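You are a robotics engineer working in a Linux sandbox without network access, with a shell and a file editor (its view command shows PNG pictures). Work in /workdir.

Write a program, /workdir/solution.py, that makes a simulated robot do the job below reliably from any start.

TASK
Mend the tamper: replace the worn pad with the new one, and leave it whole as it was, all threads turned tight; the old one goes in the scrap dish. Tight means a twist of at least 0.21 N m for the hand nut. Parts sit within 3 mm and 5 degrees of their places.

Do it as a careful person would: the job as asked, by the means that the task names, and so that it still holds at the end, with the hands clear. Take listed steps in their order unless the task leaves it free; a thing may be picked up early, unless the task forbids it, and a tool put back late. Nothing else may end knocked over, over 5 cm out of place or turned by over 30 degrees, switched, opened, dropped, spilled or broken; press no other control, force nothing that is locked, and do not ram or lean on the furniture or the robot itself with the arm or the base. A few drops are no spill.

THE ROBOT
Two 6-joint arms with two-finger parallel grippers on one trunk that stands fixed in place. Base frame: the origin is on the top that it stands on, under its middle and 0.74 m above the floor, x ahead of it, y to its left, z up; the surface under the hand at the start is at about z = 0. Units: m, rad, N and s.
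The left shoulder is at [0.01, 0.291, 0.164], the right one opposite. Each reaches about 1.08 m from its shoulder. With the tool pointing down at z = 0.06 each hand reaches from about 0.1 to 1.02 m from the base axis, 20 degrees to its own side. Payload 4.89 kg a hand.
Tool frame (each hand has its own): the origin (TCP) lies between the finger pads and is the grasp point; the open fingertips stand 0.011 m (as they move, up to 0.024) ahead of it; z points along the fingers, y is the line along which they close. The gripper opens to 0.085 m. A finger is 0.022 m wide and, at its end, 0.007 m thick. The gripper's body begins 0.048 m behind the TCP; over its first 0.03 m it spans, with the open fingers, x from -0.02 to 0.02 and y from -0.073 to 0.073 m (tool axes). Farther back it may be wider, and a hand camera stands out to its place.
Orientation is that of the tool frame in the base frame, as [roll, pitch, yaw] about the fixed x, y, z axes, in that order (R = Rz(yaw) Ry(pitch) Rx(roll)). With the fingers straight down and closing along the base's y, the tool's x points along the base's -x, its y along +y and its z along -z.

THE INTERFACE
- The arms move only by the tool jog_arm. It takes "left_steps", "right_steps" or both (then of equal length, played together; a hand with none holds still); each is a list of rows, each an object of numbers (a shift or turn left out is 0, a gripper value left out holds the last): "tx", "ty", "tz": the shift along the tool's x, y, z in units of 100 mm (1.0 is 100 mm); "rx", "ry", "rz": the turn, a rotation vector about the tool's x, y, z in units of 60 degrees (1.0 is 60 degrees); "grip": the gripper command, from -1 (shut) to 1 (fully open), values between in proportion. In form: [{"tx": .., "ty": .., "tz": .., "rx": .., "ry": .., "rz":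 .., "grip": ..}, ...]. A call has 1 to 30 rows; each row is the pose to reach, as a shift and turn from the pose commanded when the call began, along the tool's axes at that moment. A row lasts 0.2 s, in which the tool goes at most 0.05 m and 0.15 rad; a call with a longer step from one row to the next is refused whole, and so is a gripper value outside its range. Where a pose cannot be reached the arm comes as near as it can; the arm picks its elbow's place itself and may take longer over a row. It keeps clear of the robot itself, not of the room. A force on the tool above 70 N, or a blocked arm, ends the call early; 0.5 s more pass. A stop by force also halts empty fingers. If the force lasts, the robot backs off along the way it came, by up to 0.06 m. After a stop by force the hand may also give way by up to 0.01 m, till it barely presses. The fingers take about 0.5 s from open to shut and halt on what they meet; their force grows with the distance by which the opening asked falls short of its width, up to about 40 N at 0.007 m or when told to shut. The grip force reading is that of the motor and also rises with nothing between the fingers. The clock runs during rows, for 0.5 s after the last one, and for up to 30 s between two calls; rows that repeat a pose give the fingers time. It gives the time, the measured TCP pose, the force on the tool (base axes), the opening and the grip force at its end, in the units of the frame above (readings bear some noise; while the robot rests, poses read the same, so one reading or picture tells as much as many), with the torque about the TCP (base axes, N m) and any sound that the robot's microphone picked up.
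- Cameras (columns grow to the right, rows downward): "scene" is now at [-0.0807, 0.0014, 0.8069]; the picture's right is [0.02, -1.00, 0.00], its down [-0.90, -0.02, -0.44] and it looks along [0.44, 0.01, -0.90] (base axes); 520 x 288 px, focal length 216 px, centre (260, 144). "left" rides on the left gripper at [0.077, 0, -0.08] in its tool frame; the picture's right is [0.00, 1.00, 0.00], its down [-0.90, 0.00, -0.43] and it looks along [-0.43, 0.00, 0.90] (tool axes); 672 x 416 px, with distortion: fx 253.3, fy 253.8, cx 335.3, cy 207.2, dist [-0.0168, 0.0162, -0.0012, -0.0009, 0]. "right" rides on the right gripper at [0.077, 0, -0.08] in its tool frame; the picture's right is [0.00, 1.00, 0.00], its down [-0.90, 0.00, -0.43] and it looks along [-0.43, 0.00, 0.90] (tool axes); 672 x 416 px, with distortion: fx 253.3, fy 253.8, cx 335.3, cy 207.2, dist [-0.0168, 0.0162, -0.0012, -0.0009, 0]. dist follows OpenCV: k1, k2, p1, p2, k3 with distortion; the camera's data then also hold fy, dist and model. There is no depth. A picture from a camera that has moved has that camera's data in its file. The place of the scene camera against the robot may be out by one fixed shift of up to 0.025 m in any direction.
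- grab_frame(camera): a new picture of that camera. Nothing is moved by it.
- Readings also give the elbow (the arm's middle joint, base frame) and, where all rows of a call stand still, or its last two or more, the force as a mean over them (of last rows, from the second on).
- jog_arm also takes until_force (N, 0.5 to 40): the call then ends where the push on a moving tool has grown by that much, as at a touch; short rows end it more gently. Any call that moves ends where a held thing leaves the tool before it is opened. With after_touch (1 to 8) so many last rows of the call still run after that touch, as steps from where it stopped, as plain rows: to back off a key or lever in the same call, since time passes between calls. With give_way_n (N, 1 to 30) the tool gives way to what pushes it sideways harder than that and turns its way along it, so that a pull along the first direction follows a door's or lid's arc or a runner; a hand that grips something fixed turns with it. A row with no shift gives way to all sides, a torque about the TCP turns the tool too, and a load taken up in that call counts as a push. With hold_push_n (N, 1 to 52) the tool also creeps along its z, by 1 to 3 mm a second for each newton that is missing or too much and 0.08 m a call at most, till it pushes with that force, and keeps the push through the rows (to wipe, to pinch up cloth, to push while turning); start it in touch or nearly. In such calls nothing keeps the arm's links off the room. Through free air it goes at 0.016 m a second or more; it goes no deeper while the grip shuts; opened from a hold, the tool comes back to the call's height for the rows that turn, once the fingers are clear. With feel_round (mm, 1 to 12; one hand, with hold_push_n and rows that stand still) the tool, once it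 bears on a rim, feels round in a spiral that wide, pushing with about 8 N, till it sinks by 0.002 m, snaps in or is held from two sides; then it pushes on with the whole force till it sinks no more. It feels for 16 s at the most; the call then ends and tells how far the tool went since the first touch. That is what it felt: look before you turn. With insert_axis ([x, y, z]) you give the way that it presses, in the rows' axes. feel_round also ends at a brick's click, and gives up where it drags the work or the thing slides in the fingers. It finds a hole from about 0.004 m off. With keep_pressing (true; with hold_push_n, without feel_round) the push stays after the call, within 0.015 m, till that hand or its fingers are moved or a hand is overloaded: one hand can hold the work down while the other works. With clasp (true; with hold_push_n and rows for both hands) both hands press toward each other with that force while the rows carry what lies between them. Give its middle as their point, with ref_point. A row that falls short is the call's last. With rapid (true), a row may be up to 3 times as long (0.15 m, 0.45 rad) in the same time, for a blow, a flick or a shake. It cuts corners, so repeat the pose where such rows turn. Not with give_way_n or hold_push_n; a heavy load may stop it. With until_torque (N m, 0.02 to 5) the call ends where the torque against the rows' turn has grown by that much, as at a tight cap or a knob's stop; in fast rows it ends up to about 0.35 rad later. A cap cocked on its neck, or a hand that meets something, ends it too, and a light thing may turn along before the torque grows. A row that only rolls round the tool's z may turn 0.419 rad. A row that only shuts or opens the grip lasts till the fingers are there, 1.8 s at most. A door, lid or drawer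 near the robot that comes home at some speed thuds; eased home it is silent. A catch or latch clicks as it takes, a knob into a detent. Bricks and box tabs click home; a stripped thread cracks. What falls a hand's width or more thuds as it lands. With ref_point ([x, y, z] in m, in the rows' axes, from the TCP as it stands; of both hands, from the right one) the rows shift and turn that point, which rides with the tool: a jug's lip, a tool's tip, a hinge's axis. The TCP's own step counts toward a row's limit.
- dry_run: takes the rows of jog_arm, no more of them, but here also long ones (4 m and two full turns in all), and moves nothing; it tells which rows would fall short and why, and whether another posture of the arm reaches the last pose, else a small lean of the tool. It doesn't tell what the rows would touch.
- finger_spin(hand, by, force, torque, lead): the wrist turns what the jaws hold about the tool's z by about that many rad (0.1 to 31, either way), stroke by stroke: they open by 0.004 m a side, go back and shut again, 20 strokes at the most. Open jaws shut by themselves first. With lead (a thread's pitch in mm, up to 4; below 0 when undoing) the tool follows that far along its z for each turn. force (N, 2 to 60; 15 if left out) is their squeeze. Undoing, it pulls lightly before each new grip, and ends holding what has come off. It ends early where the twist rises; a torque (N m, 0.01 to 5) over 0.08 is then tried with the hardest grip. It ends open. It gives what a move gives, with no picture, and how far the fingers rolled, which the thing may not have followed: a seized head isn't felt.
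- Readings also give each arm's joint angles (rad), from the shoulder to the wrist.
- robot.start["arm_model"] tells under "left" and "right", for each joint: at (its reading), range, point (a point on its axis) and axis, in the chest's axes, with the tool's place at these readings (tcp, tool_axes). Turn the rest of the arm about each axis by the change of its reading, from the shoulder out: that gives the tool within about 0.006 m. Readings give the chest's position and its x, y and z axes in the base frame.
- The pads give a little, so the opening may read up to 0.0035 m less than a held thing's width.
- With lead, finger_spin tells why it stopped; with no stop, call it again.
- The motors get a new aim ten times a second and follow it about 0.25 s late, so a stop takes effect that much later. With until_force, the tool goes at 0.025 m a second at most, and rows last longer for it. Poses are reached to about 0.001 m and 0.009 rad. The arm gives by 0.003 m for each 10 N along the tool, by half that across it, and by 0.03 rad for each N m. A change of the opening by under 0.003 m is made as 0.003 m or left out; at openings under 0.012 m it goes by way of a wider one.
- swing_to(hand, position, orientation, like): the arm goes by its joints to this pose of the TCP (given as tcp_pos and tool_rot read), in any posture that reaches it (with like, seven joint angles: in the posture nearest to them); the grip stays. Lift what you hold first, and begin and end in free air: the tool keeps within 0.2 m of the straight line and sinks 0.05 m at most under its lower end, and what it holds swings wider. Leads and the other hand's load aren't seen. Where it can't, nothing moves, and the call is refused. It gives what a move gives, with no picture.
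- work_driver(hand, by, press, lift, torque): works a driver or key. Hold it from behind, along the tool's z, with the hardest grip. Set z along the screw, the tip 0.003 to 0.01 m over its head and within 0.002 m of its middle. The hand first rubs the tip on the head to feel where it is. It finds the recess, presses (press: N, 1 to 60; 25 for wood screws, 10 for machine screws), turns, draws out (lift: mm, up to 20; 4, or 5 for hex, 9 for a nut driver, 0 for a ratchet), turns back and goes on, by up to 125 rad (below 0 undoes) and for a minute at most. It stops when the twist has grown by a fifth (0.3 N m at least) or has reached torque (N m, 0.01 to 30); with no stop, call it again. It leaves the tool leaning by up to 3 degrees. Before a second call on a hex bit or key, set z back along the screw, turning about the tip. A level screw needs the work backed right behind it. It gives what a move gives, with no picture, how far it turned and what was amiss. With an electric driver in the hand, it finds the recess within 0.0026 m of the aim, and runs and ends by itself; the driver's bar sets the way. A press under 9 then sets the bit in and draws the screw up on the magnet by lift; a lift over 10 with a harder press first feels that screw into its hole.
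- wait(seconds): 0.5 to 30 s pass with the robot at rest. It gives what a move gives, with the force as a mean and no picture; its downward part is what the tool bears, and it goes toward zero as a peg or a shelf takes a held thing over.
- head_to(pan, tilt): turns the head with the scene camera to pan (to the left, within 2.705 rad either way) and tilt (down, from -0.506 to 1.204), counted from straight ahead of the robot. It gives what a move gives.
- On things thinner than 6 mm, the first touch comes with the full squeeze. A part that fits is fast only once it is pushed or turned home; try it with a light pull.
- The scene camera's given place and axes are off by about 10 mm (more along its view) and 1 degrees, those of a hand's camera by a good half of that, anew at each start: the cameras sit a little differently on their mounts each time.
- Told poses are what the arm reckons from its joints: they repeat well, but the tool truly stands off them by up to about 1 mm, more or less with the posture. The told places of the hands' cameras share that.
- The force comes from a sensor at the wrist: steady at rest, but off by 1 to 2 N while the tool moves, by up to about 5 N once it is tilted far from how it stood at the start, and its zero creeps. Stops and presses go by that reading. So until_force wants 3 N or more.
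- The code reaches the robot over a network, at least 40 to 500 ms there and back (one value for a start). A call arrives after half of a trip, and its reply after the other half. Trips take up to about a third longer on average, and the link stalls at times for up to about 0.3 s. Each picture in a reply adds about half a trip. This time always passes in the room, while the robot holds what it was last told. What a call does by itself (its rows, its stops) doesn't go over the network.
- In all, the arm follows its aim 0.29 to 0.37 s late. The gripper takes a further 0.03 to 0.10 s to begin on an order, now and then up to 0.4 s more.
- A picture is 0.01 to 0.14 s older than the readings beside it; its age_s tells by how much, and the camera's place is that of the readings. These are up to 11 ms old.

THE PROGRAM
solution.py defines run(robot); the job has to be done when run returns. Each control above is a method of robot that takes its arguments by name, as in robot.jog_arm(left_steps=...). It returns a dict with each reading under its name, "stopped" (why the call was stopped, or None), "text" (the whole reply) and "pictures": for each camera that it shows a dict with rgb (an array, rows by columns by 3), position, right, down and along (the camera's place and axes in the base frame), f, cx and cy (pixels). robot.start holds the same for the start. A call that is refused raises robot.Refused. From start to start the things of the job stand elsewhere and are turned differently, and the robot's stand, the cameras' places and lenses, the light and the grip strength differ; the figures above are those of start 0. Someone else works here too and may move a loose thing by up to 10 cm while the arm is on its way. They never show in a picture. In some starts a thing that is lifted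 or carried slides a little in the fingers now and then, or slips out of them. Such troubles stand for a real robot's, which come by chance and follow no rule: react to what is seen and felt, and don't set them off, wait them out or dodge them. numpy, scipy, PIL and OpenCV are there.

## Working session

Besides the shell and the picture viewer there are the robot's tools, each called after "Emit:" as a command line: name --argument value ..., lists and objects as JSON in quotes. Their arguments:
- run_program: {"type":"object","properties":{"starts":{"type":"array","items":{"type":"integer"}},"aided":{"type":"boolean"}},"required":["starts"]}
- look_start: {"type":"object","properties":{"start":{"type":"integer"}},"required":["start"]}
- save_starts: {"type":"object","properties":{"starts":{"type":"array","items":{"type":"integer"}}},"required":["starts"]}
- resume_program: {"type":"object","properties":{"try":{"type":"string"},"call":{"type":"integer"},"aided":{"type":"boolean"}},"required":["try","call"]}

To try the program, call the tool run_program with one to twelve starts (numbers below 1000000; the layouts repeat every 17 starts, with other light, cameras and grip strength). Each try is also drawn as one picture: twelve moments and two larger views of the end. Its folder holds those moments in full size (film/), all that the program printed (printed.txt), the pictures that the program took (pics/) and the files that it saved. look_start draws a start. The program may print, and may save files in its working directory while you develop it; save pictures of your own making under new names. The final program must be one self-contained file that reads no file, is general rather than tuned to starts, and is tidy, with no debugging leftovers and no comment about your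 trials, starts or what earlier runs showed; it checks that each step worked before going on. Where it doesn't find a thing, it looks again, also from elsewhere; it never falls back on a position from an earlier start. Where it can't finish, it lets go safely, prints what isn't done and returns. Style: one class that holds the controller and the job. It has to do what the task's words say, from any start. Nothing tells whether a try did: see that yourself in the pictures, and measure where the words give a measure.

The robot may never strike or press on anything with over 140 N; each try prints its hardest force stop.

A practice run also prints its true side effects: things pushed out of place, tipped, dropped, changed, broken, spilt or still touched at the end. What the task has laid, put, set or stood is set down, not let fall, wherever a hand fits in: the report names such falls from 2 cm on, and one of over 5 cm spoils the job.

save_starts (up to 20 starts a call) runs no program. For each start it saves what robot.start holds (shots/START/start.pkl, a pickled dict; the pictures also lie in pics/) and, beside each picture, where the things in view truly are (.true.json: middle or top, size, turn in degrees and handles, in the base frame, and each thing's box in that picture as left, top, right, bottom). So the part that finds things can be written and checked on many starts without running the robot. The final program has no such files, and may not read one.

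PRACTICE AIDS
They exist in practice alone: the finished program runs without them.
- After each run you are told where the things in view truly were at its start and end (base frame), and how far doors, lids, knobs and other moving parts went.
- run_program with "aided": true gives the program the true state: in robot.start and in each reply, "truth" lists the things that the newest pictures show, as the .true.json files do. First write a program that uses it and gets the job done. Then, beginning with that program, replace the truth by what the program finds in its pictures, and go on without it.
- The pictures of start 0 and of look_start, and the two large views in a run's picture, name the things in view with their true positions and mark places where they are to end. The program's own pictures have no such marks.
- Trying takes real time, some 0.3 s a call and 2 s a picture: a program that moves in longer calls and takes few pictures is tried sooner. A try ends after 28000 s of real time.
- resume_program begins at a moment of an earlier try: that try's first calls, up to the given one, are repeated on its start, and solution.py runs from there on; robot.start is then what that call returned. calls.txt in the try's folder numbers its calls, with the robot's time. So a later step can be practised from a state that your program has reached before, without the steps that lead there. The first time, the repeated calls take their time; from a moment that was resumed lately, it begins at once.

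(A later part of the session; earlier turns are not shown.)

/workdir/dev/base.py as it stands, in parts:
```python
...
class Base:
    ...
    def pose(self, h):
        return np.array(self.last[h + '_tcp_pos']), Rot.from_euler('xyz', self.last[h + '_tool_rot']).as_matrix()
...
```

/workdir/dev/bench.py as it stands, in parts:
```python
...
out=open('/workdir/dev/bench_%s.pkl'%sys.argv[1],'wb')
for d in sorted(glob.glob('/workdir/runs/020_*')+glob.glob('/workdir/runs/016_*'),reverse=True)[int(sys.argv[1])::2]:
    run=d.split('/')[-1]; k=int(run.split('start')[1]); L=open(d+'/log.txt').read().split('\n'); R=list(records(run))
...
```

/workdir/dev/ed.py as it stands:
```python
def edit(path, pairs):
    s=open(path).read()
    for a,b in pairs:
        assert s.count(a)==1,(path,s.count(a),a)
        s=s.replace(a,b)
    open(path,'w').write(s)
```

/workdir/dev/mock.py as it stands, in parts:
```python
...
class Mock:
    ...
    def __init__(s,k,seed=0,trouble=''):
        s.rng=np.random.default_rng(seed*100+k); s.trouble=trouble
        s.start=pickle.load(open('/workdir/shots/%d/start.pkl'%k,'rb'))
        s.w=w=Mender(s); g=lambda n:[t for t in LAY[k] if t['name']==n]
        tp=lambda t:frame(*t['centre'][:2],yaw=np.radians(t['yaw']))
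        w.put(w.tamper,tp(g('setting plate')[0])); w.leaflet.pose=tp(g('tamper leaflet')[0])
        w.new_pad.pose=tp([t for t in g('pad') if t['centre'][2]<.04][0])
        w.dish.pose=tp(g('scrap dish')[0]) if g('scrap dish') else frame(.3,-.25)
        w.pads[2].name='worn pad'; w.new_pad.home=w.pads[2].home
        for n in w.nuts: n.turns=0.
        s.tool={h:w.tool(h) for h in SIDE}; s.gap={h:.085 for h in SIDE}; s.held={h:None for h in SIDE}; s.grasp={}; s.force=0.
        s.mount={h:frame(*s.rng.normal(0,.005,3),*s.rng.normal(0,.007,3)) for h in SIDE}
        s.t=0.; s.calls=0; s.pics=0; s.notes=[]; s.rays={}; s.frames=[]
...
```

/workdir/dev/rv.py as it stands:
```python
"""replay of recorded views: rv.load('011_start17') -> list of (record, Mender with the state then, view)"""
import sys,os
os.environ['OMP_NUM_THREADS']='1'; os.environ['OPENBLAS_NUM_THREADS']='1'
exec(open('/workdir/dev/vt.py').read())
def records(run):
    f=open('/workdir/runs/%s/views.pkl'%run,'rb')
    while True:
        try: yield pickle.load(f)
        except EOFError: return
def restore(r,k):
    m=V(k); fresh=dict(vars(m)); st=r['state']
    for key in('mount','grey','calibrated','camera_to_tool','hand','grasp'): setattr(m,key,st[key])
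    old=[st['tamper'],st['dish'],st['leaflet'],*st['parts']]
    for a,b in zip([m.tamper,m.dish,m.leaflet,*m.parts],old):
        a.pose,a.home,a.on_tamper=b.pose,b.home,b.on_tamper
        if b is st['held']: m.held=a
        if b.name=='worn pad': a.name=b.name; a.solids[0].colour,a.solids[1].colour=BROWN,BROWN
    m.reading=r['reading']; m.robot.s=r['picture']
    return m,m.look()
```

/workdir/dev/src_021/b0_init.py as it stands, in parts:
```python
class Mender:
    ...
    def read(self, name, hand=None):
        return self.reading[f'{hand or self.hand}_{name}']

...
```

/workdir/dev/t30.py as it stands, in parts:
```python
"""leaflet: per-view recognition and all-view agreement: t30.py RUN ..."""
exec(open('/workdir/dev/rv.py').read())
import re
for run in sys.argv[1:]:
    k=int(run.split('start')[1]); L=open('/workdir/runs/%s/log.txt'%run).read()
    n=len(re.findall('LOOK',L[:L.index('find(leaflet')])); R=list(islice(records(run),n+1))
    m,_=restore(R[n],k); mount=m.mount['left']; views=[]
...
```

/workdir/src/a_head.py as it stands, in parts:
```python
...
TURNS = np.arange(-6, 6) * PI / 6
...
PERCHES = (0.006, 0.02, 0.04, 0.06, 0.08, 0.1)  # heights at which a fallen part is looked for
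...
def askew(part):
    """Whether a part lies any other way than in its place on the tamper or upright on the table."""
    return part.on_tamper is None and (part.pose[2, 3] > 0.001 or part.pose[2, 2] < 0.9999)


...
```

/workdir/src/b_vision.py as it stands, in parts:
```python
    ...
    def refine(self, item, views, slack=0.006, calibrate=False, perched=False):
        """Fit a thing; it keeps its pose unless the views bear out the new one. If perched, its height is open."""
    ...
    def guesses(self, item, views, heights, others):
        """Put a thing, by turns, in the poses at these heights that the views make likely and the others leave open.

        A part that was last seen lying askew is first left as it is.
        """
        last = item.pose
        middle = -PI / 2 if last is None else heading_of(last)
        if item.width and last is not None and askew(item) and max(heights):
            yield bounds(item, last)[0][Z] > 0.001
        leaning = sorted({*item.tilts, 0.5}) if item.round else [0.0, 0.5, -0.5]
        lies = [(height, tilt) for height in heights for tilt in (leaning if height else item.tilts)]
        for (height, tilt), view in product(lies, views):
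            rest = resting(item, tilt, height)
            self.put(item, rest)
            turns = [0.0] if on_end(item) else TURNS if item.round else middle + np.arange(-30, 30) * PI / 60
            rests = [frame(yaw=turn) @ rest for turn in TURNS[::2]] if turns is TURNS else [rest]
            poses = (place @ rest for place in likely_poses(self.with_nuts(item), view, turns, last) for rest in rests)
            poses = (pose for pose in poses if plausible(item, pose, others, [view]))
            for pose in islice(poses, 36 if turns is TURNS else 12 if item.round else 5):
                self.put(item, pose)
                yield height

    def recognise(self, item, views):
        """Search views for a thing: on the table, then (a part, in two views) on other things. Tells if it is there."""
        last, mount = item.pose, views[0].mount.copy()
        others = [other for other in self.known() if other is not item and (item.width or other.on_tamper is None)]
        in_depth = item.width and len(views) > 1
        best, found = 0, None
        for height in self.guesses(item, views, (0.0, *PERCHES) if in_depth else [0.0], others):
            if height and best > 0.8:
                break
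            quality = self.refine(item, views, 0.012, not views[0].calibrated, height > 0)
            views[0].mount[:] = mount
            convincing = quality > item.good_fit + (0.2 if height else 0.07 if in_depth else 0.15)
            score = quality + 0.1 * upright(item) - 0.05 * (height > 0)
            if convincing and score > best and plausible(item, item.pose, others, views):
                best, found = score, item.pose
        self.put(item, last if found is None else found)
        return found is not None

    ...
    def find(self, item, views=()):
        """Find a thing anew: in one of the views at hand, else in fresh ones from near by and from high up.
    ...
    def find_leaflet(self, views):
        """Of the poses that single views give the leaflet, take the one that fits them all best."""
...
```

```bash
cd /workdir; cat > /tmp/e1.py <<'EOF'
exec(open('dev/ed.py').read())
edit('src/b_vision.py',[('''        """Put a thing, by turns, in the poses at these heights that the views make likely and the others leave open.

        A part that was last seen lying askew is first left as it is.
        """
''','''        """Put a thing, by turns, in the poses at these heights that the views make likely and the others leave open.

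        The first guess is that it is still where it was. Tells of each guess whether it is off the table.
        """
'''),
('''        if item.width and last is not None and askew(item) and max(heights):
''','''        if last is not None and len(views) > 1:
'''),
("islice(poses, 36 if turns is TURNS else 12 if item.round else 5)","islice(poses, 36 if item.round else 5)"),
("                yield height\n","                yield height > 0\n"),
('''        for height in self.guesses(item, views, (0.0, *PERCHES) if in_depth else [0.0], others):
            if height and best > 0.8:
                break
            quality = self.refine(item, views, 0.012, not views[0].calibrated, height > 0)
''','''        for perched in self.guesses(item, views, (0.0, *PERCHES) if in_depth else [0.0], others):
            if perched and best > 0.8:
                break
            quality = self.refine(item, views, 0.012, not views[0].calibrated, perched)
'''),
("(0.2 if height else","(0.2 if perched else"),("- 0.05 * (height > 0)","- 0.05 * perched"),
])
EOF
python3 /tmp/e1.py; python3 dev/build.py; cat > dev/t31.py <<'EOF'
"""survey finds on logged overviews: t31.py PART"""
exec(open('/workdir/dev/rv.py').read())
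import re,glob
cv2.setNumThreads(1)
for d in sorted(glob.glob('/workdir/runs/02[01]_*')+glob.glob('/workdir/runs/016_*'))[int(sys.argv[1])::2]:
    run=d.split('/')[-1]; k=int(run.split('start')[1]); L=open(d+'/log.txt').read()
    n1=len(re.findall('LOOK',L[:L.index('find(leaflet')])); n=len(re.findall('LOOK',L[:L.index('find(scrap')])); R=list(islice(records(run),n+1))
    T=[t for r in R for t in r['truth'] or [] if 'centre' in t]; out=[]; t0=time.time()
    def err(item,name): return '%.0f'%(1000*min(norm(item.pose[:2,3]-t['centre'][:2]) for t in T if t['name']==name and t['centre'][2]<.04+(name!='pad')))
    m,v=restore(R[0],k); out.append('tamper '+(err(m.tamper,'setting plate') if m.recognise(m.tamper,[v]) else 'NONE'))
    m,_=restore(R[n],k); views=[]
    for r in R[:n]:
        _,v=restore(r,k); v.mount=m.mount[r['state']['hand']]; v.calibrated=True; views.append(v)
    keep=m.dish.pose,m.new_pad.pose; m.dish.pose=m.new_pad.pose=None; m.find=lambda item: out.append('FALLBACK')
    m.find_leaflet(views[:n1]); out.append('leaflet '+err(m.leaflet,'tamper leaflet'))
    for item,was in zip((m.dish,m.new_pad),keep):
        res=[]
        for v in (views[0],views[n1]):
            item.pose=None; res.append('%.0f'%(1000*norm((item.pose-was)[:2,3])) if m.recognise(item,[v]) else '-')
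        item.pose=was; out.append(item.name+' '+'/'.join(res))
    print(run,'; '.join(out),'%.0fs'%(time.time()-t0),flush=True)
EOF
(python3 dev/t31.py 0 > /tmp/a.txt 2>&1 &); python3 dev/t31.py 1; sleep 10; cat /tmp/a.txt
```

```text
1466 lines
016_start57 tamper 2; leaflet 3; scrap dish -/0; new pad 0/- 16s
016_start60 tamper 2; leaflet 4; scrap dish 0/2; new pad 0/1 18s
016_start62 tamper 3; leaflet 5; scrap dish 0/2; new pad 0/2 17s
016_start65 tamper 5; leaflet 3; scrap dish 0/1; new pad 0/1 16s
016_start68 tamper 7; leaflet 4; scrap dish 0/2; new pad 0/2 17s
016_start70 tamper 9; leaflet 2; scrap dish 0/1; new pad 0/0 16s
020_start84 tamper 7; leaflet 4; scrap dish 0/1; new pad 0/0 17s
020_start86 tamper 14; leaflet 2; scrap dish 0/2; new pad 0/1 16s
020_start88 tamper 1; leaflet 4; scrap dish 0/1; new pad 0/0 16s
020_start90 tamper 4; leaflet 3; scrap dish 0/3; new pad 0/- 17s
020_start92 tamper 4; leaflet 4; scrap dish 0/3; new pad 0/2 16s
020_start94 tamper 6; leaflet 3; scrap dish 0/1; new pad 0/1 16s
021_start101 tamper 6; leaflet 1; scrap dish 0/2; new pad 0/2 17s
021_start103 tamper 7; leaflet 3; scrap dish 0/1; new pad 0/1 17s
021_start105 tamper 8; leaflet 3; scrap dish 0/2; new pad 0/1 17s
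021_start95 tamper 3; leaflet 3; scrap dish 0/2; new pad 0/2 17s
016_start53 tamper 4; leaflet 2; scrap dish 0/4; new pad 0/3 16s
016_start59 tamper 4; leaflet 5; scrap dish 0/3; new pad -/- 16s
016_start61 tamper 6; leaflet 3; scrap dish 0/2; new pad 0/2 18s
016_start63 tamper 2; leaflet 4; scrap dish 0/-; new pad 0/1 15s
016_start66 tamper 5; leaflet 5; scrap dish 0/1; new pad 0/1 15s
016_start69 tamper 4; leaflet 3; scrap dish 0/3; new pad 0/2 16s
020_start83 tamper 3; leaflet 2; scrap dish 0/0; new pad 0/2 15s
020_start85 tamper 2; leaflet 3; scrap dish 0/1; new pad -/- 16s
020_start87 tamper 11; leaflet 112; scrap dish -/0; new pad 0/1 17s
020_start89 tamper 3; leaflet 4; scrap dish 0/2; new pad 0/2 16s
020_start91 tamper 10; leaflet 3; scrap dish -/0; new pad 0/- 17s
020_start93 tamper 8; leaflet 4; scrap dish 0/2; new pad 0/- 17s
021_start100 tamper 3; leaflet 2; scrap dish 0/1; new pad 0/0 16s
021_start102 tamper 2; leaflet 2; scrap dish 0/2; new pad -/0 16s
021_start104 tamper 7; leaflet 4; scrap dish 0/2; new pad 0/2 16s
021_start106 tamper 8; leaflet 4; scrap dish 0/2; new pad 0/1 17s
021_start96 tamper 3; leaflet 2; scrap dish 0/1; new pad 0/1 15sTraceback (most recent call last):
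  File "/workdir/dev/t31.py", line 15, in <module>
    m.find_leaflet(views[:n1]); out.append('leaflet '+err(m.leaflet,'tamper leaflet'))
                                                      ~~~^^^^^^^^^^^^^^^^^^^^^^^^^^^^
  File "/workdir/dev/t31.py", line 9, in err
    def err(item,name): return '%.0f'%(1000*min(norm(item.pose[:2,3]-t['centre'][:2]) for t in T if t['name']==name and t['centre'][2]<.04+(name!='pad')))
                                            ~~~^^^^^^^^^^^^^^^^^^^^^^^^^^^^^^^^^^^^^^^^^^^^^^^^^^^^^^^^^^^^^^^^^^^^^^^^^^^^^^^^^^^^^^^^^^^^^^^^^^^^^^^^^^
  File "/workdir/dev/t31.py", line 9, in <genexpr>
    def err(item,name): return '%.0f'%(1000*min(norm(item.pose[:2,3]-t['centre'][:2]) for t in T if t['name']==name and t['centre'][2]<.04+(name!='pad')))
                                                     ~~~~~~~~~^^^^^^
TypeError: 'NoneType' object is not subscriptable
```

```bash
cd /workdir && wc -l src/*.py && cat dev/t31.py && cat src/a_head.py src/b0_init.py
```

```text
  418 src/a_head.py
   89 src/b0_init.py
  225 src/b_vision.py
  180 src/c_plan.py
  106 src/d_move.py
  447 src/e_job.py
 1465 total
"""survey finds on logged overviews: t31.py PART"""
exec(open('/workdir/dev/rv.py').read())
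import re,glob
cv2.setNumThreads(1)
for d in sorted(glob.glob('/workdir/runs/02[01]_*')+glob.glob('/workdir/runs/016_*'))[int(sys.argv[1])::2]:
    run=d.split('/')[-1]; k=int(run.split('start')[1]); L=open(d+'/log.txt').read()
    n1=len(re.findall('LOOK',L[:L.index('find(leaflet')])); n=len(re.findall('LOOK',L[:L.index('find(scrap')])); R=list(islice(records(run),n+1))
    T=[t for r in R for t in r['truth'] or [] if 'centre' in t]; out=[]; t0=time.time()
    def err(item,name): return '%.0f'%(1000*min(norm(item.pose[:2,3]-t['centre'][:2]) for t in T if t['name']==name and t['centre'][2]<.04+(name!='pad')))
    m,v=restore(R[0],k); out.append('tamper '+(err(m.tamper,'setting plate') if m.recognise(m.tamper,[v]) else 'NONE'))
    m,_=restore(R[n],k); views=[]
    for r in R[:n]:
        _,v=restore(r,k); v.mount=m.mount[r['state']['hand']]; v.calibrated=True; views.append(v)
    keep=m.dish.pose,m.new_pad.pose; m.dish.pose=m.new_pad.pose=None; m.find=lambda item: out.append('FALLBACK')
    m.find_leaflet(views[:n1]); out.append('leaflet '+err(m.leaflet,'tamper leaflet'))
    for item,was in zip((m.dish,m.new_pad),keep):
        res=[]
        for v in (views[0],views[n1]):
            item.pose=None; res.append('%.0f'%(1000*norm((item.pose-was)[:2,3])) if m.recognise(item,[v]) else '-')
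        item.pose=was; out.append(item.name+' '+'/'.join(res))
    print(run,'; '.join(out),'%.0fs'%(time.time()-t0),flush=True)
"""Mend the tamper: take it apart, swap the worn pad for the new one, and build it up again.

Every thing is modelled by a few boxes and cylinders. The models are fitted to the outlines in the
hand cameras' pictures, and the arm's ways are planned round them. Poses are 4 x 4 matrices in the
base frame; units are m, rad, N and N m.
"""
from functools import cache
from itertools import chain, compress, islice, pairwise, product
from types import SimpleNamespace as Record

import cv2
import numpy as np
from numpy.linalg import inv, norm
from scipy.linalg import eigvalsh
from scipy.optimize import least_squares
from scipy.spatial.distance import cdist
from scipy.spatial.transform import Rotation

PI = np.pi
UP = np.array([0.0, 0.0, 1.0])
SIDE = {'left': 1, 'right': -1}
X, Y, Z, ROLL, PITCH, YAW = range(6)

# Mixes of red, green and blue in which a thing stands out from the grey table.
RED = np.array([0.5, -1.0, 0.5])
YELLOW = np.array([0.0, 1.0, -1.0])
BLUE = np.array([-0.6, 0.0, 0.6])
LIGHT = np.array([0.33, 0.33, 0.33])
PAPER = np.array([0.5, 0.5, -0.5])
BROWN = np.array([[0.0, 1.7, -1.7], [1.5, -1.95, 0.45]])  # yellower than red, and redder than yellow

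# The table, seen from above, as cells.
CELL = 0.004
BACK = 0.72  # the wall is no nearer than this
PLAN = np.stack(np.meshgrid(np.arange(-0.1, 0.86, CELL), np.arange(-0.6, 0.72, CELL), indexing='ij'), -1)

STUDS = (-0.135, 0.135)
SEATS = (-0.084, -0.028, 0.028, 0.084)
STUD_TOP = 0.118
DISH_FLOOR = 0.004
THREAD_LENGTH = 0.008
LEAD = 0.00125 / (2 * PI)  # how far a nut goes for each radian
SNUG, TIGHT = 0.22, 0.4  # twists that end a stroke on a nut
FIRM = 0.3  # the twist that a nut must be found to bear; 0.21 would do

PINCH = 0.0127  # how far ahead of the TCP the fingers bear on a part
FINGERTIP = 0.024  # how far ahead of it they end when shut
PLAY, LEAST_PLAY = 0.018, 0.006  # how much wider than a part the fingers open
ELBOW_ROOM = 0.065  # from the middle of a fallen part; within it, other things may hinder the gripper
SLIDE = 0.009  # a part that touches the table no more than this too early has slid in the fingers
ROLL_LIMIT = 2.95
LEANS = (0.0, 0.3, 0.55, 0.8, -0.4, 1.15)
TURNS = np.arange(-6, 6) * PI / 6
LOOK_HEIGHT = 0.24
STATIONS = ((0.42, 0.2), (0.42, -0.2), (0.32, 0.0), (0.52, 0.4), (0.52, -0.4), (0.54, 0.0))
PERCHES = (0.006, 0.02, 0.04, 0.06, 0.08, 0.1)  # heights at which a fallen part is looked for
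TRIES, PATIENCE = 12, 1500  # how often and for how long a step is tried


def frame(x=0.0, y=0.0, z=0.0, roll=0.0, pitch=0.0, yaw=0.0):
    pose = np.eye(4)
    pose[:3, :3] = Rotation.from_euler('xyz', [roll, pitch, yaw]).as_matrix()
    pose[:3, 3] = x, y, z
    return pose


def carry(pose, points):
    """Points given in a pose's own frame, in the frame that the pose (or each of many) is given in."""
    return points @ np.swapaxes(pose[..., :3, :3], -1, -2) + pose[..., None, :3, 3]


def tool_pose(x, y, z, heading, lean=0.0):
    """Fingers down, the camera toward heading; a lean lifts the camera's side."""
    return frame(x, y, z, PI, -lean, heading)


def raised(pose, by=0.0, to=-np.inf):
    return frame(z=max(by, to - pose[2, 3])) @ pose


def heading_of(pose):
    return np.arctan2(-pose[0, 1], pose[1, 1]) if abs(pose[2, 1]) < 0.7 else np.arctan2(pose[1, 0], pose[0, 0])


def box(length, width, bottom, top, colour=None, at=np.eye(4), filled=True):
    """A box. With a colour, its outline is looked for; if it is not filled, it is only an outline."""
    half = np.array([length, width, top - bottom]) / 2
    return Record(pose=at @ frame(z=(bottom + top) / 2), half=half, round=False, colour=colour, filled=filled,
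                  corners=half * list(product((-1, 1), repeat=3)))


def drum(diameter, bottom, top, colour=None, at=np.eye(4), filled=True):
    solid = box(diameter, diameter, bottom, top, colour, at, filled)
    solid.round = True
    solid.corners = solid.half * [(np.cos(a), np.sin(a), end) for a in np.arange(48) * PI / 24 for end in (-1, 1)]
    return solid


def holes(diameter, height, colour, places=(0.0,)):
    return [drum(diameter, height, height, -colour, frame(x), filled=False) for x in places]


def thing(name, solids, tilts=(0.0,), round=False, width=None, pinch=None, rim=None, good_fit=0.43):
    """A model. It can rest at any of its tilts.

    A part is gripped across its width at the height pinch; a toppled disc also by its faces, at the point rim.
    """
    return Record(name=name, solids=solids, tilts=tilts, round=round, width=width, pinch=pinch, rim=rim,
                  good_fit=good_fit, pose=None, home=None, on_tamper=None, misses=0)


def plate_model():
    solids = [box(0.319, 0.0897, 0, 0.015, -LIGHT), box(0.2356, 0.0642, 0.015, 0.022, BLUE)]
    for x in STUDS:
        solids += [drum(0.02, 0.015, 0.052, at=frame(x)), drum(0.009, 0.052, STUD_TOP, at=frame(x))]
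    return thing('tamper', solids, good_fit=0.28)


def nut_model():
    solids = [drum(0.0297, 0.0067, 0.017, RED), drum(0.016, 0, 0.0067), *holes(0.0078, 0.017, RED)]
    return thing('hand nut', solids, (0.0, 0.77, PI / 2, PI), True, 0.03, 0.0133)


def spacer_model():
    solids = [drum(0.022, 0, 0.024, YELLOW), *holes(0.011, 0.024, LIGHT)]
    return thing('spacer', solids, (0.0, PI / 2), True, 0.022, 0.015)


def pad_model(name, colour):
    solids = [drum(0.0435, 0.0186, 0.0187, colour, filled=False), drum(0.044, 0, 0.0187), drum(0.014, 0.0187, 0.061)]
    return thing(name, solids, (0.0, PI / 2, 1.93), True, 0.014, 0.042, (-0.018, 0, 0.0093))


def top_bar_model():
    solids = [box(0.304, 0.03, 0.0139, 0.014, LIGHT, filled=False), box(0.304, 0.03, 0, 0.014),
              *holes(0.0104, 0.014, LIGHT, STUDS)]
    return thing('top bar', solids, (0.0, PI / 2), False, 0.03, 0.0133)


def guide_bar_model():
    solids = [box(0.304, 0.03, 0, 0.012, YELLOW), *holes(0.0092, 0.012, YELLOW, STUDS),
              *holes(0.015, 0.012, YELLOW, SEATS)]
    return thing('guide bar', solids, (0.0, PI / 2), False, 0.03, 0.0128)


def dish_model():
    solids = [box(0.139, 0.1095, 0, 0.026, RED, filled=False), box(0.139, 0.1095, 0, DISH_FLOOR)]
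    for side in (-1, 1):
        solids += [box(0.004, 0.1095, 0, 0.026, at=frame(x=side * 0.0675)),
                   box(0.139, 0.004, 0, 0.026, at=frame(y=side * 0.0528))]
    return thing('scrap dish', solids)


def leaflet_model():
    return thing('leaflet', [box(0.42, 0.002, 0, 0.305, PAPER, frame(y=-0.096, roll=-0.518)),
                             box(0.42, 0.002, 0, 0.268, at=frame(y=0.096, roll=0.152)),
                             box(0.42, 0.19, 0, 0.001)], good_fit=0.25)


def robot_model(shoulders):
    solids = [drum(0.11, 0, 0.12), box(0.2, 0.08, 0.05, 0.8, at=frame(-0.07))]
    for x, y, z in shoulders:
        solids += [drum(0.16, 0, 0.1, at=frame(x, y)), drum(0.13, 0.1, z + 0.08, at=frame(x, y))]
    return thing('robot', solids)


def upright(item):
    return item.pose[2, 2] > 0.95


def on_end(item):
    """Whether a thing is round and has its axis plumb, so that its heading does not matter."""
    return item.round and abs(item.pose[2, 2]) > 0.95


def askew(part):
    """Whether a part lies any other way than in its place on the tamper or upright on the table."""
    return part.on_tamper is None and (part.pose[2, 3] > 0.001 or part.pose[2, 2] < 0.9999)


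def stances(part):
    """The tilts at which a part may be set down: upright and, for one that has toppled, on its side."""
    return [0.0] if upright(part) or not part.round else [0.0, max(tilt for tilt in part.tilts if tilt < PI)]


def colour_of(item, solid):
    """The colour in which a solid's outline shows, if any. A toppled part shows as a whole."""
    if not upright(item):
        return item.solids[0].colour if solid.filled else None
    return solid.colour


def bounds(item, pose):
    corners = np.vstack([carry(pose @ solid.pose, solid.corners) for solid in item.solids])
    return corners.min(0), corners.max(0)


def resting(item, tilt, height=0.0):
    """The pose in which a thing, tilted so far, rests at this height above the origin."""
    pose = frame(pitch=tilt) if item.round else frame(roll=tilt)
    low, high = bounds(item, pose)
    return frame(*-(low + high)[:2] / 2, height - low[Z]) @ pose


def middle_of(item, pose):
    return (pose @ item.solids[0].pose)[:3, 3]


def inner_points(item, pose):
    """Points well inside of a thing's main body."""
    solid = next(solid for solid in item.solids if solid.filled)
    return carry(pose @ solid.pose, 0.7 * solid.corners)


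def distance(points, things):
    """How far each point is from the nearest of the things, 0.15 m at most; below 0 inside of one."""
    flat = points.reshape(-1, 3)
    low, high = flat.min(0), flat.max(0)
    nearest = np.full(len(flat), 0.15)
    for item in things:
        for solid in item.solids:
            pose = item.pose @ solid.pose
            middle = pose[:3, 3]
            if not solid.filled or norm(middle - middle.clip(low, high)) > norm(solid.half) + 0.15:
                continue
            x, y, z = np.abs(pose[:3, :3].T @ (flat - middle).T)
            if solid.round:
                out = np.array([np.hypot(x, y) - solid.half[0], z - solid.half[2]])
            else:
                out = np.array([x, y, z]) - solid.half[:, None]
            nearest = np.minimum(nearest, norm(out.clip(0), axis=0) + out.max(0).clip(None, 0))
    return nearest.reshape(points.shape[:-1])


def hidden(points, eye, things):
    """Whether one of the things stands between each point and the eye."""
    result = np.zeros(len(points), bool)
    rays = (points - eye) / norm(points - eye, axis=1, keepdims=True)
    for item in things:
        for solid in item.solids:
            pose = item.pose @ solid.pose
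            offset = pose[:3, 3] - eye
            if not solid.filled or (rays @ offset).max(initial=0) ** 2 < offset @ offset - solid.half @ solid.half:
                continue
            half, back = solid.half - 0.0004, inv(pose)
            start = carry(back, points)
            way = carry(back, eye[None]) - start + 1e-12
            enter, leave = np.sort([(-half - start) / way, (half - start) / way], 0)
            if solid.round:
                square = (way[:, :2] ** 2).sum(1)
                nearest = -(way * start)[:, :2].sum(1) / square
                chord = np.sqrt((nearest ** 2 - ((start[:, :2] ** 2).sum(1) - half[0] ** 2) / square).clip(0))
                enter[:, 0], leave[:, 0] = nearest - chord, nearest + chord
            result |= enter.max(1).clip(0) < leave.min(1).clip(None, 1)
    return result


def gripper_balls(gap):
    """The gripper with its camera as balls (x, y, z, radius) in the tool frame."""
    tip = FINGERTIP - 0.013 * (gap / 0.085) ** 2.2
    balls = [(0, 0, z, 0.04) for z in (-0.095, -0.135, -0.175)]
    balls += [(0.078, 0, -0.1, 0.032), (0.05, 0, -0.125, 0.03), (-0.04, 0, -0.097, 0.023)]
    for side in (-1, 1):
        balls += [(x, side * (gap / 2 + 0.004), tip - z, 0.0055)
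                  for x in (-0.0065, 0, 0.0065) for z in np.arange(0.0045, 0.04, 0.007)]
        balls += [(0, side * (gap / 2 + 0.016), tip - 0.046, 0.017), (0, side * (gap / 3 + 0.026), tip - 0.068, 0.021),
                  (0, side * 0.036, -0.08, 0.024)]
    return np.array(balls)


def load_balls(part):
    """A part as balls (x, y, z, radius) in its own frame."""
    balls = []
    for solid in part.solids:
        radius = solid.half[1]
        ends = np.diag(solid.half - radius)[solid.half.argmax()]
        if solid.filled:
            for share in np.linspace(-1, 1, 1 + int(np.ceil(2 * norm(ends) / radius))):
                balls.append([*solid.pose[:3, 3] + share * ends, radius])
    return np.array(balls)


def brushing(part, shift, things):
    """How deep a part runs into the things, summed over four stages of a shift."""
    balls = load_balls(part)
    stages = carry(part.pose, balls[:, :3]) + np.linspace(0, shift, 5)[1:, None]
    return (balls[:, 3] - distance(stages, things)).clip(0).max(1).sum()


def crowding(points, item):
    """How much a thing hinders a grip at each of the points, from 0 (not at all) to 1."""
    return (1 - distance(points, [item]) / ELBOW_ROOM).clip(0, 1) ** 2


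def plausible(item, pose, others, views):
    """Whether a thing can lie in a pose: outside of the others, and at rest on the table or on a level one of them.

    A part has to show its colour there. Off the table it has to in all the views, as it takes two to tell a height.
    """
    shown = [not item.width or pose[0, 3] < BACK - 0.04 and coloured(item, pose, others, view) for view in views]
    if not any(shown) or distance(middle_of(item, pose), others) < 0.004:
        return False
    balls = load_balls(item)
    level = [other for other in others if other.name not in ('leaflet', 'robot')]
    nearest = (distance(carry(pose, balls[:, :3]), level) - balls[:, 3]).min()
    foot = bounds(item, pose)[0][2]
    rests = foot < 0.005 and np.abs(np.arccos(pose[2, 2].clip(-1, 1)) - item.tilts).min() < 0.1
    sunk = foot < -0.005 or item.round and (distance(inner_points(item, pose), others) < 0).mean() > 0.2
    return not sunk and (rests or nearest < 0.012 and all(shown))


def camera_of(view):
    return view.told @ view.mount


def project(view, points, remount=np.eye(4)):
    """The pixels at which a view shows points; remount is a trial change of the camera's seat."""
    local = carry(inv(camera_of(view) @ remount), points)
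    depth = np.where(local[..., 2] > 0.005, local[..., 2], np.nan)
    x, y = local[..., 0] / depth, local[..., 1] / depth
    k1, k2, p1, p2, k3 = view.dist
    r2 = x * x + y * y
    radial = 1 + r2 * (k1 + r2 * (k2 + r2 * k3))
    bent = np.stack([x * radial + 2 * p1 * x * y + p2 * (r2 + 2 * x * x),
                     y * radial + 2 * p2 * x * y + p1 * (r2 + 2 * y * y)], -1)
    return bent * view.focal + view.centre


def far_off(item, views):
    return max(norm((view.tool - item.pose)[:2, 3]) for view in views) > 0.18


def colours_at(view, pixels):
    """The colours at a table of pixels; not a number outside of the picture."""
    where = np.nan_to_num(pixels, nan=-9).clip(-9, 9999).astype(np.float32)
    return cv2.remap(view.rgb, where, None, cv2.INTER_LINEAR, borderValue=(np.nan,) * 3)


def strength(colours, mix):
    """How much the colours have of a mix, or of the weakest of several."""
    return np.minimum.reduce([colours @ row for row in np.atleast_2d(mix).astype(np.float32)])


def coloured(part, pose, others, view):
    """Whether a view shows a part's own colour where the part would be in this pose, with no other thing in front."""
    points = inner_points(part, pose)
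    shown = strength(colours_at(view, project(view, points)[None])[0] - 1, part.solids[0].colour) > 0.1
    return shown.mean() > 0.25 and (shown & ~hidden(points, camera_of(view)[:3, 3], others)).mean() > 0.25


def from_above(view, height):
    """The view as a plan of the table, true for all that lies at this height."""
    return colours_at(view, project(view, np.dstack([PLAN, np.full(PLAN.shape[:2], height)])))


def walk_round(corners, flat, count):
    """Evenly spread points on the outline that corners have when they are seen at the places flat.

    Also gives, for each point, one just ahead of it.
    """
    hull = cv2.convexHull(flat.astype(np.float32), returnPoints=False).ravel()
    hull = np.append(hull, hull[0])
    run = np.append(0, norm(np.diff(np.arctan(flat[hull]), axis=0), axis=1).cumsum())
    count = count or int(np.clip(run[-1] / 0.008, 16, 160))
    stations = (np.arange(count) + 0.5) * run[-1] / count
    return [np.stack([np.interp(stations + lead, run, axis) for axis in corners[hull].T], -1)
            for lead in (0, run[-1] * 1e-4)]


def outward(points, ahead):
    step = ahead[:, :2] - points[:, :2]
    return step[:, ::-1] * (1, -1) / norm(step, axis=1, keepdims=True)


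def find_edges(view, colour, pixels, normals, reach):
    """How far along each normal the colour falls off most steeply; not a number where it does not."""
    steps = np.arange(-reach - 1, reach + 1.01, 0.25)
    profile = strength(colours_at(view, pixels[:, None] + steps[:, None] * normals[:, None]), colour)
    fall = np.nan_to_num(profile[:, :-6] - profile[:, 6:])
    fall = (fall[:, :-2] + fall[:, 1:-1] + fall[:, 2:]) / 3
    best = fall.argmax(1)
    inner = best.clip(1, fall.shape[1] - 2)
    before, peak, after = (fall[np.arange(len(fall)), inner + shift] for shift in (-1, 0, 1))
    offset = steps[inner + 4] + 0.125 * (before - after) / np.minimum(before - 2 * peak + after, -1e-9)
    return np.where((best == inner) & (peak > 0.06), offset, np.nan)


def likely_poses(things, view, turns, last):
    """Shifts and turns on the table that lay the things' outlines on colour steps in the view, best first.

    Those near the last pose, if there is one, are favoured.
    """
    plan_at = cache(lambda centimetres: from_above(view, centimetres / 100))
    score = np.zeros((len(turns), *PLAN.shape[:2]), np.float32)
    for item in things:
        for solid in item.solids:
            colour = colour_of(item, solid)
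            if colour is None or solid.half[2] == 0:
                continue
            corners = carry(item.pose @ solid.pose, solid.corners)
            points, ahead = walk_round(corners, corners[:, :2], 12 if solid.round else 28)
            probes = points[:, None, :2] + outward(points, ahead)[:, None] * [[-0.005], [0.006]]
            for point, probe in zip(points, probes):
                low, high = corners[:, 2].min(), corners[:, 2].max()
                if high - low > 0.1:
                    low = high = point[2]
                inside, foot, top = (strength(plan_at(round(z * 100)), colour) for z in ((low + high) / 2, low, high))
                outside = np.maximum(np.fmin(foot, top), strength(np.ones(3), colour))
                for sheet, turn in zip(score, turns):
                    near, far = np.rint(-probe @ frame(yaw=turn)[:2, :2].T / CELL).astype(int)
                    sheet += np.fmax(np.roll(inside, near, (0, 1)) - np.roll(outside, far, (0, 1)), 0).clip(0, 0.3)
    best = cv2.GaussianBlur(score.max(0), (3, 3), 0.6)
    if last is not None:
        best /= 1 + 2 * norm(PLAN - last[:2, 3], axis=-1)
    for _ in range(40):
        cell = np.unravel_index(best.argmax(), best.shape)
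        best[norm(PLAN - PLAN[cell], axis=-1) < 0.03] = 0
        yield frame(*PLAN[cell], yaw=turns[score[:, cell[0], cell[1]].argmax()])


class Mender:
    """The controller and the job. A step that goes wrong raises RuntimeError and is tried again."""

    def __init__(self, robot):
        self.robot = robot
        self.reading = start = robot.start
        self.hand = 'left'  # the hand at work; the other one is parked
        self.held = None
        self.grasp = None  # the held part's pose in the tool frame
        self.view = None  # the newest one
        self.setback = None  # what went wrong last, till the hand has got clear of it
        self.failures = 0  # in the step at hand
        self.caution = {}  # the guard for long moves, once the hand has struck something in that step
        self.chance = np.random.default_rng(0)
        self.grey = {}
        self.mount = {hand: np.eye(4) for hand in SIDE}  # how each camera sits off its told place
        self.calibrated = set()
        self.camera_to_tool = {hand: inv(self.camera_pose(start['pictures'][hand])) @ self.tool(hand) for hand in SIDE}
        self.shoulder = {hand: np.add(start['chest position'], start['arm_model'][hand]['point'][0]) for hand in SIDE}
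        self.parking = {hand: tool_pose(0.5, 0.2 * side, 0.8, PI, -1.0) for hand, side in SIDE.items()}
        self.bare = None
        self.reserved = {}

        self.body = robot_model(self.shoulder.values())
        self.body.pose = np.eye(4)
        self.tamper, self.dish, self.leaflet = plate_model(), dish_model(), leaflet_model()
        self.new_pad = pad_model('new pad', LIGHT)
        self.pads = [self.mounted(pad_model('pad', LIGHT), x, 0.015) for x in SEATS]
        self.guide_bar = self.mounted(guide_bar_model(), 0, 0.052)
        self.spacers = [self.mounted(spacer_model(), x, 0.064) for x in STUDS]
        self.top_bar = self.mounted(top_bar_model(), 0, 0.088)
        self.nuts = [self.mounted(nut_model(), x, 0.102) for x in STUDS]
        self.parts = [self.new_pad, *self.pads, self.guide_bar, *self.spacers, self.top_bar, *self.nuts]

    # What is where

    @staticmethod
    def mounted(part, x, z):
        part.home = part.on_tamper = frame(x, 0, z)
        return part

    def known(self):
        return [item for item in (self.body, self.tamper, self.dish, self.leaflet, *self.parts) if item.pose is not None]

    def put(self, item, pose):
        """Note where a thing is. The parts on the tamper go where the tamper goes."""
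        item.pose = pose
        for part in self.parts:
            if part.on_tamper is not None:
                part.pose = None if self.tamper.pose is None else self.tamper.pose @ part.on_tamper

    def seat(self, part, on_tamper):
        part.on_tamper = on_tamper
        self.put(self.tamper, self.tamper.pose)

    def dropped_in(self, part):
        """Where on the tamper a part comes to rest that is let go above its place."""
        return raised(part.home, THREAD_LENGTH if part.name == 'hand nut' else 0)

    def lose(self):
        """Note that the held part has fallen: into its place if it was on its way in or out, else on the table."""
        part, self.held = self.held, None
        low = part.pose[2, 3] < STUD_TOP + 0.005
        part.pose = frame(*part.pose[:2, 3], yaw=heading_of(part.pose))
        if low and part.home is not None and norm((self.tamper.pose @ part.home - part.pose)[:2, 3]) < 0.005:
            self.seat(part, self.dropped_in(part))
        return RuntimeError(f'the {part.name} slipped out of the fingers')

    @staticmethod
    def miss(part, how):
        """Note that the fingers did not get hold of a part, which may thus be anywhere."""
        part.on_tamper = None
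        part.misses += 1
        return RuntimeError(how)

    def holding(self, part):
        return -0.0035 < self.read('finger_gap') - part.width < (0.004 if upright(part) else 0.007)

    def hands(self):
        """The hands that may take over."""
        return [self.hand] if self.held else list(SIDE)

    def read(self, name, hand=None):
        return self.reading[f'{hand or self.hand}_{name}']

    def tool(self, hand=None):
        return frame(*self.read('tcp_pos', hand), *self.read('tool_rot', hand))
```

```bash
cd /workdir && cat src/b_vision.py
```

```text
    # Seeing

    def look(self):
        """A view from the working hand's camera, with its colours set against those of the table."""
        picture = self.robot.grab_frame(camera=self.hand)['pictures'][self.hand]
        rgb = np.asarray(picture['rgb'], np.float32)
        if self.hand not in self.grey:
            level = rgb.mean(2)
            self.grey[self.hand] = np.median(rgb[(level > 40) & (level < 200) & (np.ptp(rgb, axis=2) < 0.3 * level)], 0)
        told = self.camera_pose(picture)
        self.view = Record(rgb=rgb / self.grey[self.hand], told=told, tool=told @ self.camera_to_tool[self.hand],
                           mount=self.mount[self.hand], calibrated=self.hand in self.calibrated,
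                           gap=self.read('finger_gap'), focal=(picture['f'], picture.get('fy', picture['f'])),
                           centre=(picture['cx'], picture['cy']), dist=picture.get('dist', np.zeros(5)))
        if self.held:
            self.held.pose = self.view.tool @ self.grasp
        return self.view

    @staticmethod
    def camera_pose(picture):
        pose = frame(*picture['position'])
        axes = np.array([picture['right'], picture['down'], picture['along']]).T
        pose[:3, :3] = Rotation.from_matrix(axes).as_matrix()
        return pose

    def in_sight(self, view, points):
        """Which of the points lie in the picture, hidden neither by the gripper nor by a known thing."""
        pixels = project(view, points)
        seen = ((pixels > 4) & (pixels < np.array(view.rgb.shape[1::-1]) - 5)).all(1)
        eye = camera_of(view)[:3, 3]
        rays = (points - eye) / norm(points - eye, axis=1, keepdims=True)
        balls = gripper_balls(view.gap)
        balls = balls[balls[:, 0] < 0.04]
        offsets = carry(view.tool, balls[:, :3]) - eye
        along = (rays @ offsets.T).clip(0, norm(points - eye, axis=1, keepdims=True))
        seen &= (norm(offsets - along[..., None] * rays[:, None], axis=2) > balls[:, 3] + 0.001).all(1)
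        things = [Record(solids=item.solids, pose=view.tool @ inv(self.view.tool) @ item.pose)
                  if item is self.held else item for item in self.known()]
        return seen & ~hidden(points, eye, things)

    def trace(self, things, view, reach):
        """The things' outline points in sight: place, pixel and normal of the edge found within reach, direction.

        Where a part of the same colour is behind an outline, there is no edge to be seen.
        """
        traced, eye = [np.zeros((0, 10))], camera_of(view)[:3, 3]
        for item in things:
            for solid in item.solids:
                colour = colour_of(item, solid)
                corners = carry(item.pose @ solid.pose, solid.corners)
                local = carry(inv(camera_of(view)), corners)
                if colour is None or local[:, 2].min() < 0.01:
                    continue
                points, ahead = walk_round(corners, local[:, :2] / local[:, 2:], None)
                pixels = project(view, points)
                normals = outward(pixels, project(view, ahead))
                span = np.ceil(np.clip(reach * view.focal[0] / local[:, 2].mean(), 2, 30))
                offsets = find_edges(view, colour, pixels, normals, span)
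                directions = (ahead - points) / norm(ahead - points, axis=1, keepdims=True)
                alike = [other for other in item.solids if other is not solid and colour_of(item, other) is colour]
                behind = [part for part in self.parts if part is not item and part is not self.held
                          and part.pose is not None and part.solids[0].colour is colour]
                merged = hidden(2 * points - eye, eye, [Record(solids=alike, pose=item.pose), *behind])
                traced.append(np.hstack([points, pixels + offsets[:, None] * normals, normals, directions])[~merged])
        traced = np.vstack(traced)
        return traced[self.in_sight(view, traced[:, :3])]

    def fit(self, things, views, slack, free, calibrate):
        """Move the things as one, in the ways that are free, till their outlines meet the views' edges.

        With calibrate, the camera's seat on the hand is fitted too. Gives the share of the outlines that was met.
        """
        free = [*free, *range(6, 12)] if calibrate else free
        scale = np.array([1, 1, 1, 20, 20, 20, 1, 1, 1, 2, 2, 2])[free] * 0.01

        def changes(values):
            full = np.zeros(12)
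            full[free] = values * scale
            return axes @ frame(*full[:6]) @ inv(axes), frame(*full[6:])

        def misses(values):
            move, remount = changes(values)
            return np.concatenate([((project(view, carry(move, t[:, :3]), remount) - t[:, 3:5]) * t[:, 5:7]).sum(1)
                                   for view, t in zip(views, traces)] + [values])

        for reach in slack * np.array([1, 0.6, 0.3, 0.1, 0]):
            axes = frame(*middle_of(things[0], things[0].pose), yaw=heading_of(things[0].pose))
            traces = [t[np.isfinite(t[:, 3])] for t in (self.trace(things, view, reach) for view in views)]
            solution = least_squares(misses, np.zeros(len(free)), loss='cauchy', f_scale=0.5 + 150 * reach, max_nfev=12)
            move, remount = changes(solution.x)
            self.put(things[0], move @ things[0].pose)
            views[0].mount[:] = views[0].mount @ remount
        return self.agreement(things, views)

    def agreement(self, things, views, unseen=0.0):
        """The share of the things' outlines in sight that lies on edges, in the direction where that is least.

        Where next to nothing is in sight, it comes to the value unseen.
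        """
        in_sight, met = 2 * np.eye(2), 2 * np.eye(2) * unseen
        for view in views:
            t = self.trace(things, view, 0)
            on_edge = norm(project(view, t[:, :3]) - t[:, 3:5], axis=1) < 1.1
            in_sight += t[:, 7:9].T @ t[:, 7:9]
            met += t[on_edge, 7:9].T @ t[on_edge, 7:9]
        return eigvalsh(met, in_sight)[0]

    def with_nuts(self, item):
        return [item] + [nut for nut in self.nuts if item is self.tamper and nut.on_tamper is not None]

    def refine(self, item, views, slack=0.006, calibrate=False, perched=False):
        """Fit a thing; it keeps its pose unless the views bear out the new one. If perched, its height is open."""
        before = item.pose
        free = [X, Y] if on_end(item) else [X, Y, YAW]
        if perched:
            free += [Z] if on_end(item) else [Z, PITCH] if item.round else [Z, PITCH, ROLL]
        quality = self.fit(self.with_nuts(item), views, slack, free, calibrate)
        if quality < item.good_fit and not calibrate:
            self.put(item, before)
        return quality

    def guesses(self, item, views, heights, others):
        """Put a thing, by turns, in the poses at these heights that the views make likely and the others leave open.

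        The first guess is that it is still where it was. Tells of each guess whether it is off the table.
        """
        last = item.pose
        middle = -PI / 2 if last is None else heading_of(last)
        if last is not None and len(views) > 1:
            yield bounds(item, last)[0][Z] > 0.001
        leaning = sorted({*item.tilts, 0.5}) if item.round else [0.0, 0.5, -0.5]
        lies = [(height, tilt) for height in heights for tilt in (leaning if height else item.tilts)]
        for (height, tilt), view in product(lies, views):
            rest = resting(item, tilt, height)
            self.put(item, rest)
            turns = [0.0] if on_end(item) else TURNS if item.round else middle + np.arange(-30, 30) * PI / 60
            rests = [frame(yaw=turn) @ rest for turn in TURNS[::2]] if turns is TURNS else [rest]
            poses = (place @ rest for place in likely_poses(self.with_nuts(item), view, turns, last) for rest in rests)
            poses = (pose for pose in poses if plausible(item, pose, others, [view]))
            for pose in islice(poses, 36 if item.round else 5):
                self.put(item, pose)
                yield height > 0

    def recognise(self, item, views):
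        """Search views for a thing: on the table, then (a part, in two views) on other things. Tells if it is there."""
        last, mount = item.pose, views[0].mount.copy()
        others = [other for other in self.known() if other is not item and (item.width or other.on_tamper is None)]
        in_depth = item.width and len(views) > 1
        best, found = 0, None
        for perched in self.guesses(item, views, (0.0, *PERCHES) if in_depth else [0.0], others):
            if perched and best > 0.8:
                break
            quality = self.refine(item, views, 0.012, not views[0].calibrated, perched)
            views[0].mount[:] = mount
            convincing = quality > item.good_fit + (0.2 if perched else 0.07 if in_depth else 0.15)
            score = quality + 0.1 * upright(item) - 0.05 * perched
            if convincing and score > best and plausible(item, item.pose, others, views):
                best, found = score, item.pose
        self.put(item, last if found is None else found)
        return found is not None

    def seen_in_place(self, part, views):
        """Whether the views show that a part has dropped into its place on the tamper."""
        last, part.pose = part.pose, self.tamper.pose @ self.dropped_in(part)
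        quality = self.agreement([part], views)
        part.pose = last
        return quality > 0.58

    def look_from(self, poses):
        """The view from the handiest of these tool poses, each with its cost; none if the arms get to none."""
        options = [(cost, hand, pose) for cost, pose in poses for hand in self.hands()]
        if self.approach((hand, [pose]) for hand, pose in self.ranked(options, self.read('finger_gap'))):
            yield self.look()

    def lookouts(self, item):
        """Go to either side of where a thing was last, and give the view from each."""
        for x, y, _ in [] if item.pose is None else carry(item.pose, np.array([[0, 0.08, 0], [0, -0.08, 0]])):
            yield from self.look_from((lean, tool_pose(x, y, 0.3, turn, lean)) for turn in TURNS for lean in (0, 0.45))

    def overviews(self, item):
        """Go from one high station to the next, the nearest to the thing first, and give the view from each."""
        near = STATIONS[0] if item.pose is None else item.pose[:2, 3]
        for x, y in sorted(STATIONS, key=lambda station: norm(np.subtract(station, near))):
            yield from self.look_from([(0, tool_pose(x, y, 0.38, PI, 0.45))])

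    def find(self, item, views=()):
        """Find a thing anew: in one of the views at hand, else in fresh ones from near by and from high up.

        A part that seems to lie askew or far off gets a closer look from both sides.
        A part that is nowhere to be seen may have dropped into its place on the tamper; the fingers will tell.
        """
        fresh = pairwise(chain(self.lookouts(item), self.overviews(item)))
        for group in chain(zip(views), fresh):
            if item.home is not None and self.seen_in_place(item, group):
                break
            if self.recognise(item, group):
                if not item.width or not (askew(item) or len(group) > 1 and far_off(item, group)):
                    return
                closer = list(self.lookouts(item))
                if closer and self.recognise(item, [group[-1], *closer][-2:]) and not far_off(item, closer):
                    return
        if item.home is None:
            raise RuntimeError(f'the {item.name} is nowhere to be seen')
        self.seat(item, self.dropped_in(item))

    def find_leaflet(self, views):
        """Of the poses that single views give the leaflet, take the one that fits them all best."""
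        fits = []
        for view in views:
            self.leaflet.pose = None
            if self.recognise(self.leaflet, [view]):
                fits.append((self.refine(self.leaflet, views, 0.01), self.leaflet.pose))
        quality, self.leaflet.pose = max(fits, key=lambda fit: fit[0], default=(0, None))
        if quality < self.leaflet.good_fit:
            self.find(self.leaflet)

    def map_table(self, views):
        """Mark the cells where some view shows the bare table."""
        bare = np.zeros(PLAN.shape[:2], np.uint8)
        for view in views:
            plan = cv2.blur(np.nan_to_num(from_above(view, 0)), (2, 2))
            level = plan.mean(2)
            bare |= (level > 0.45) & (level < 1.8) & (np.ptp(plan, axis=2) < 0.13 * level)
        self.bare = cv2.erode(cv2.medianBlur(bare, 5), np.ones((7, 7))).astype(bool)
```

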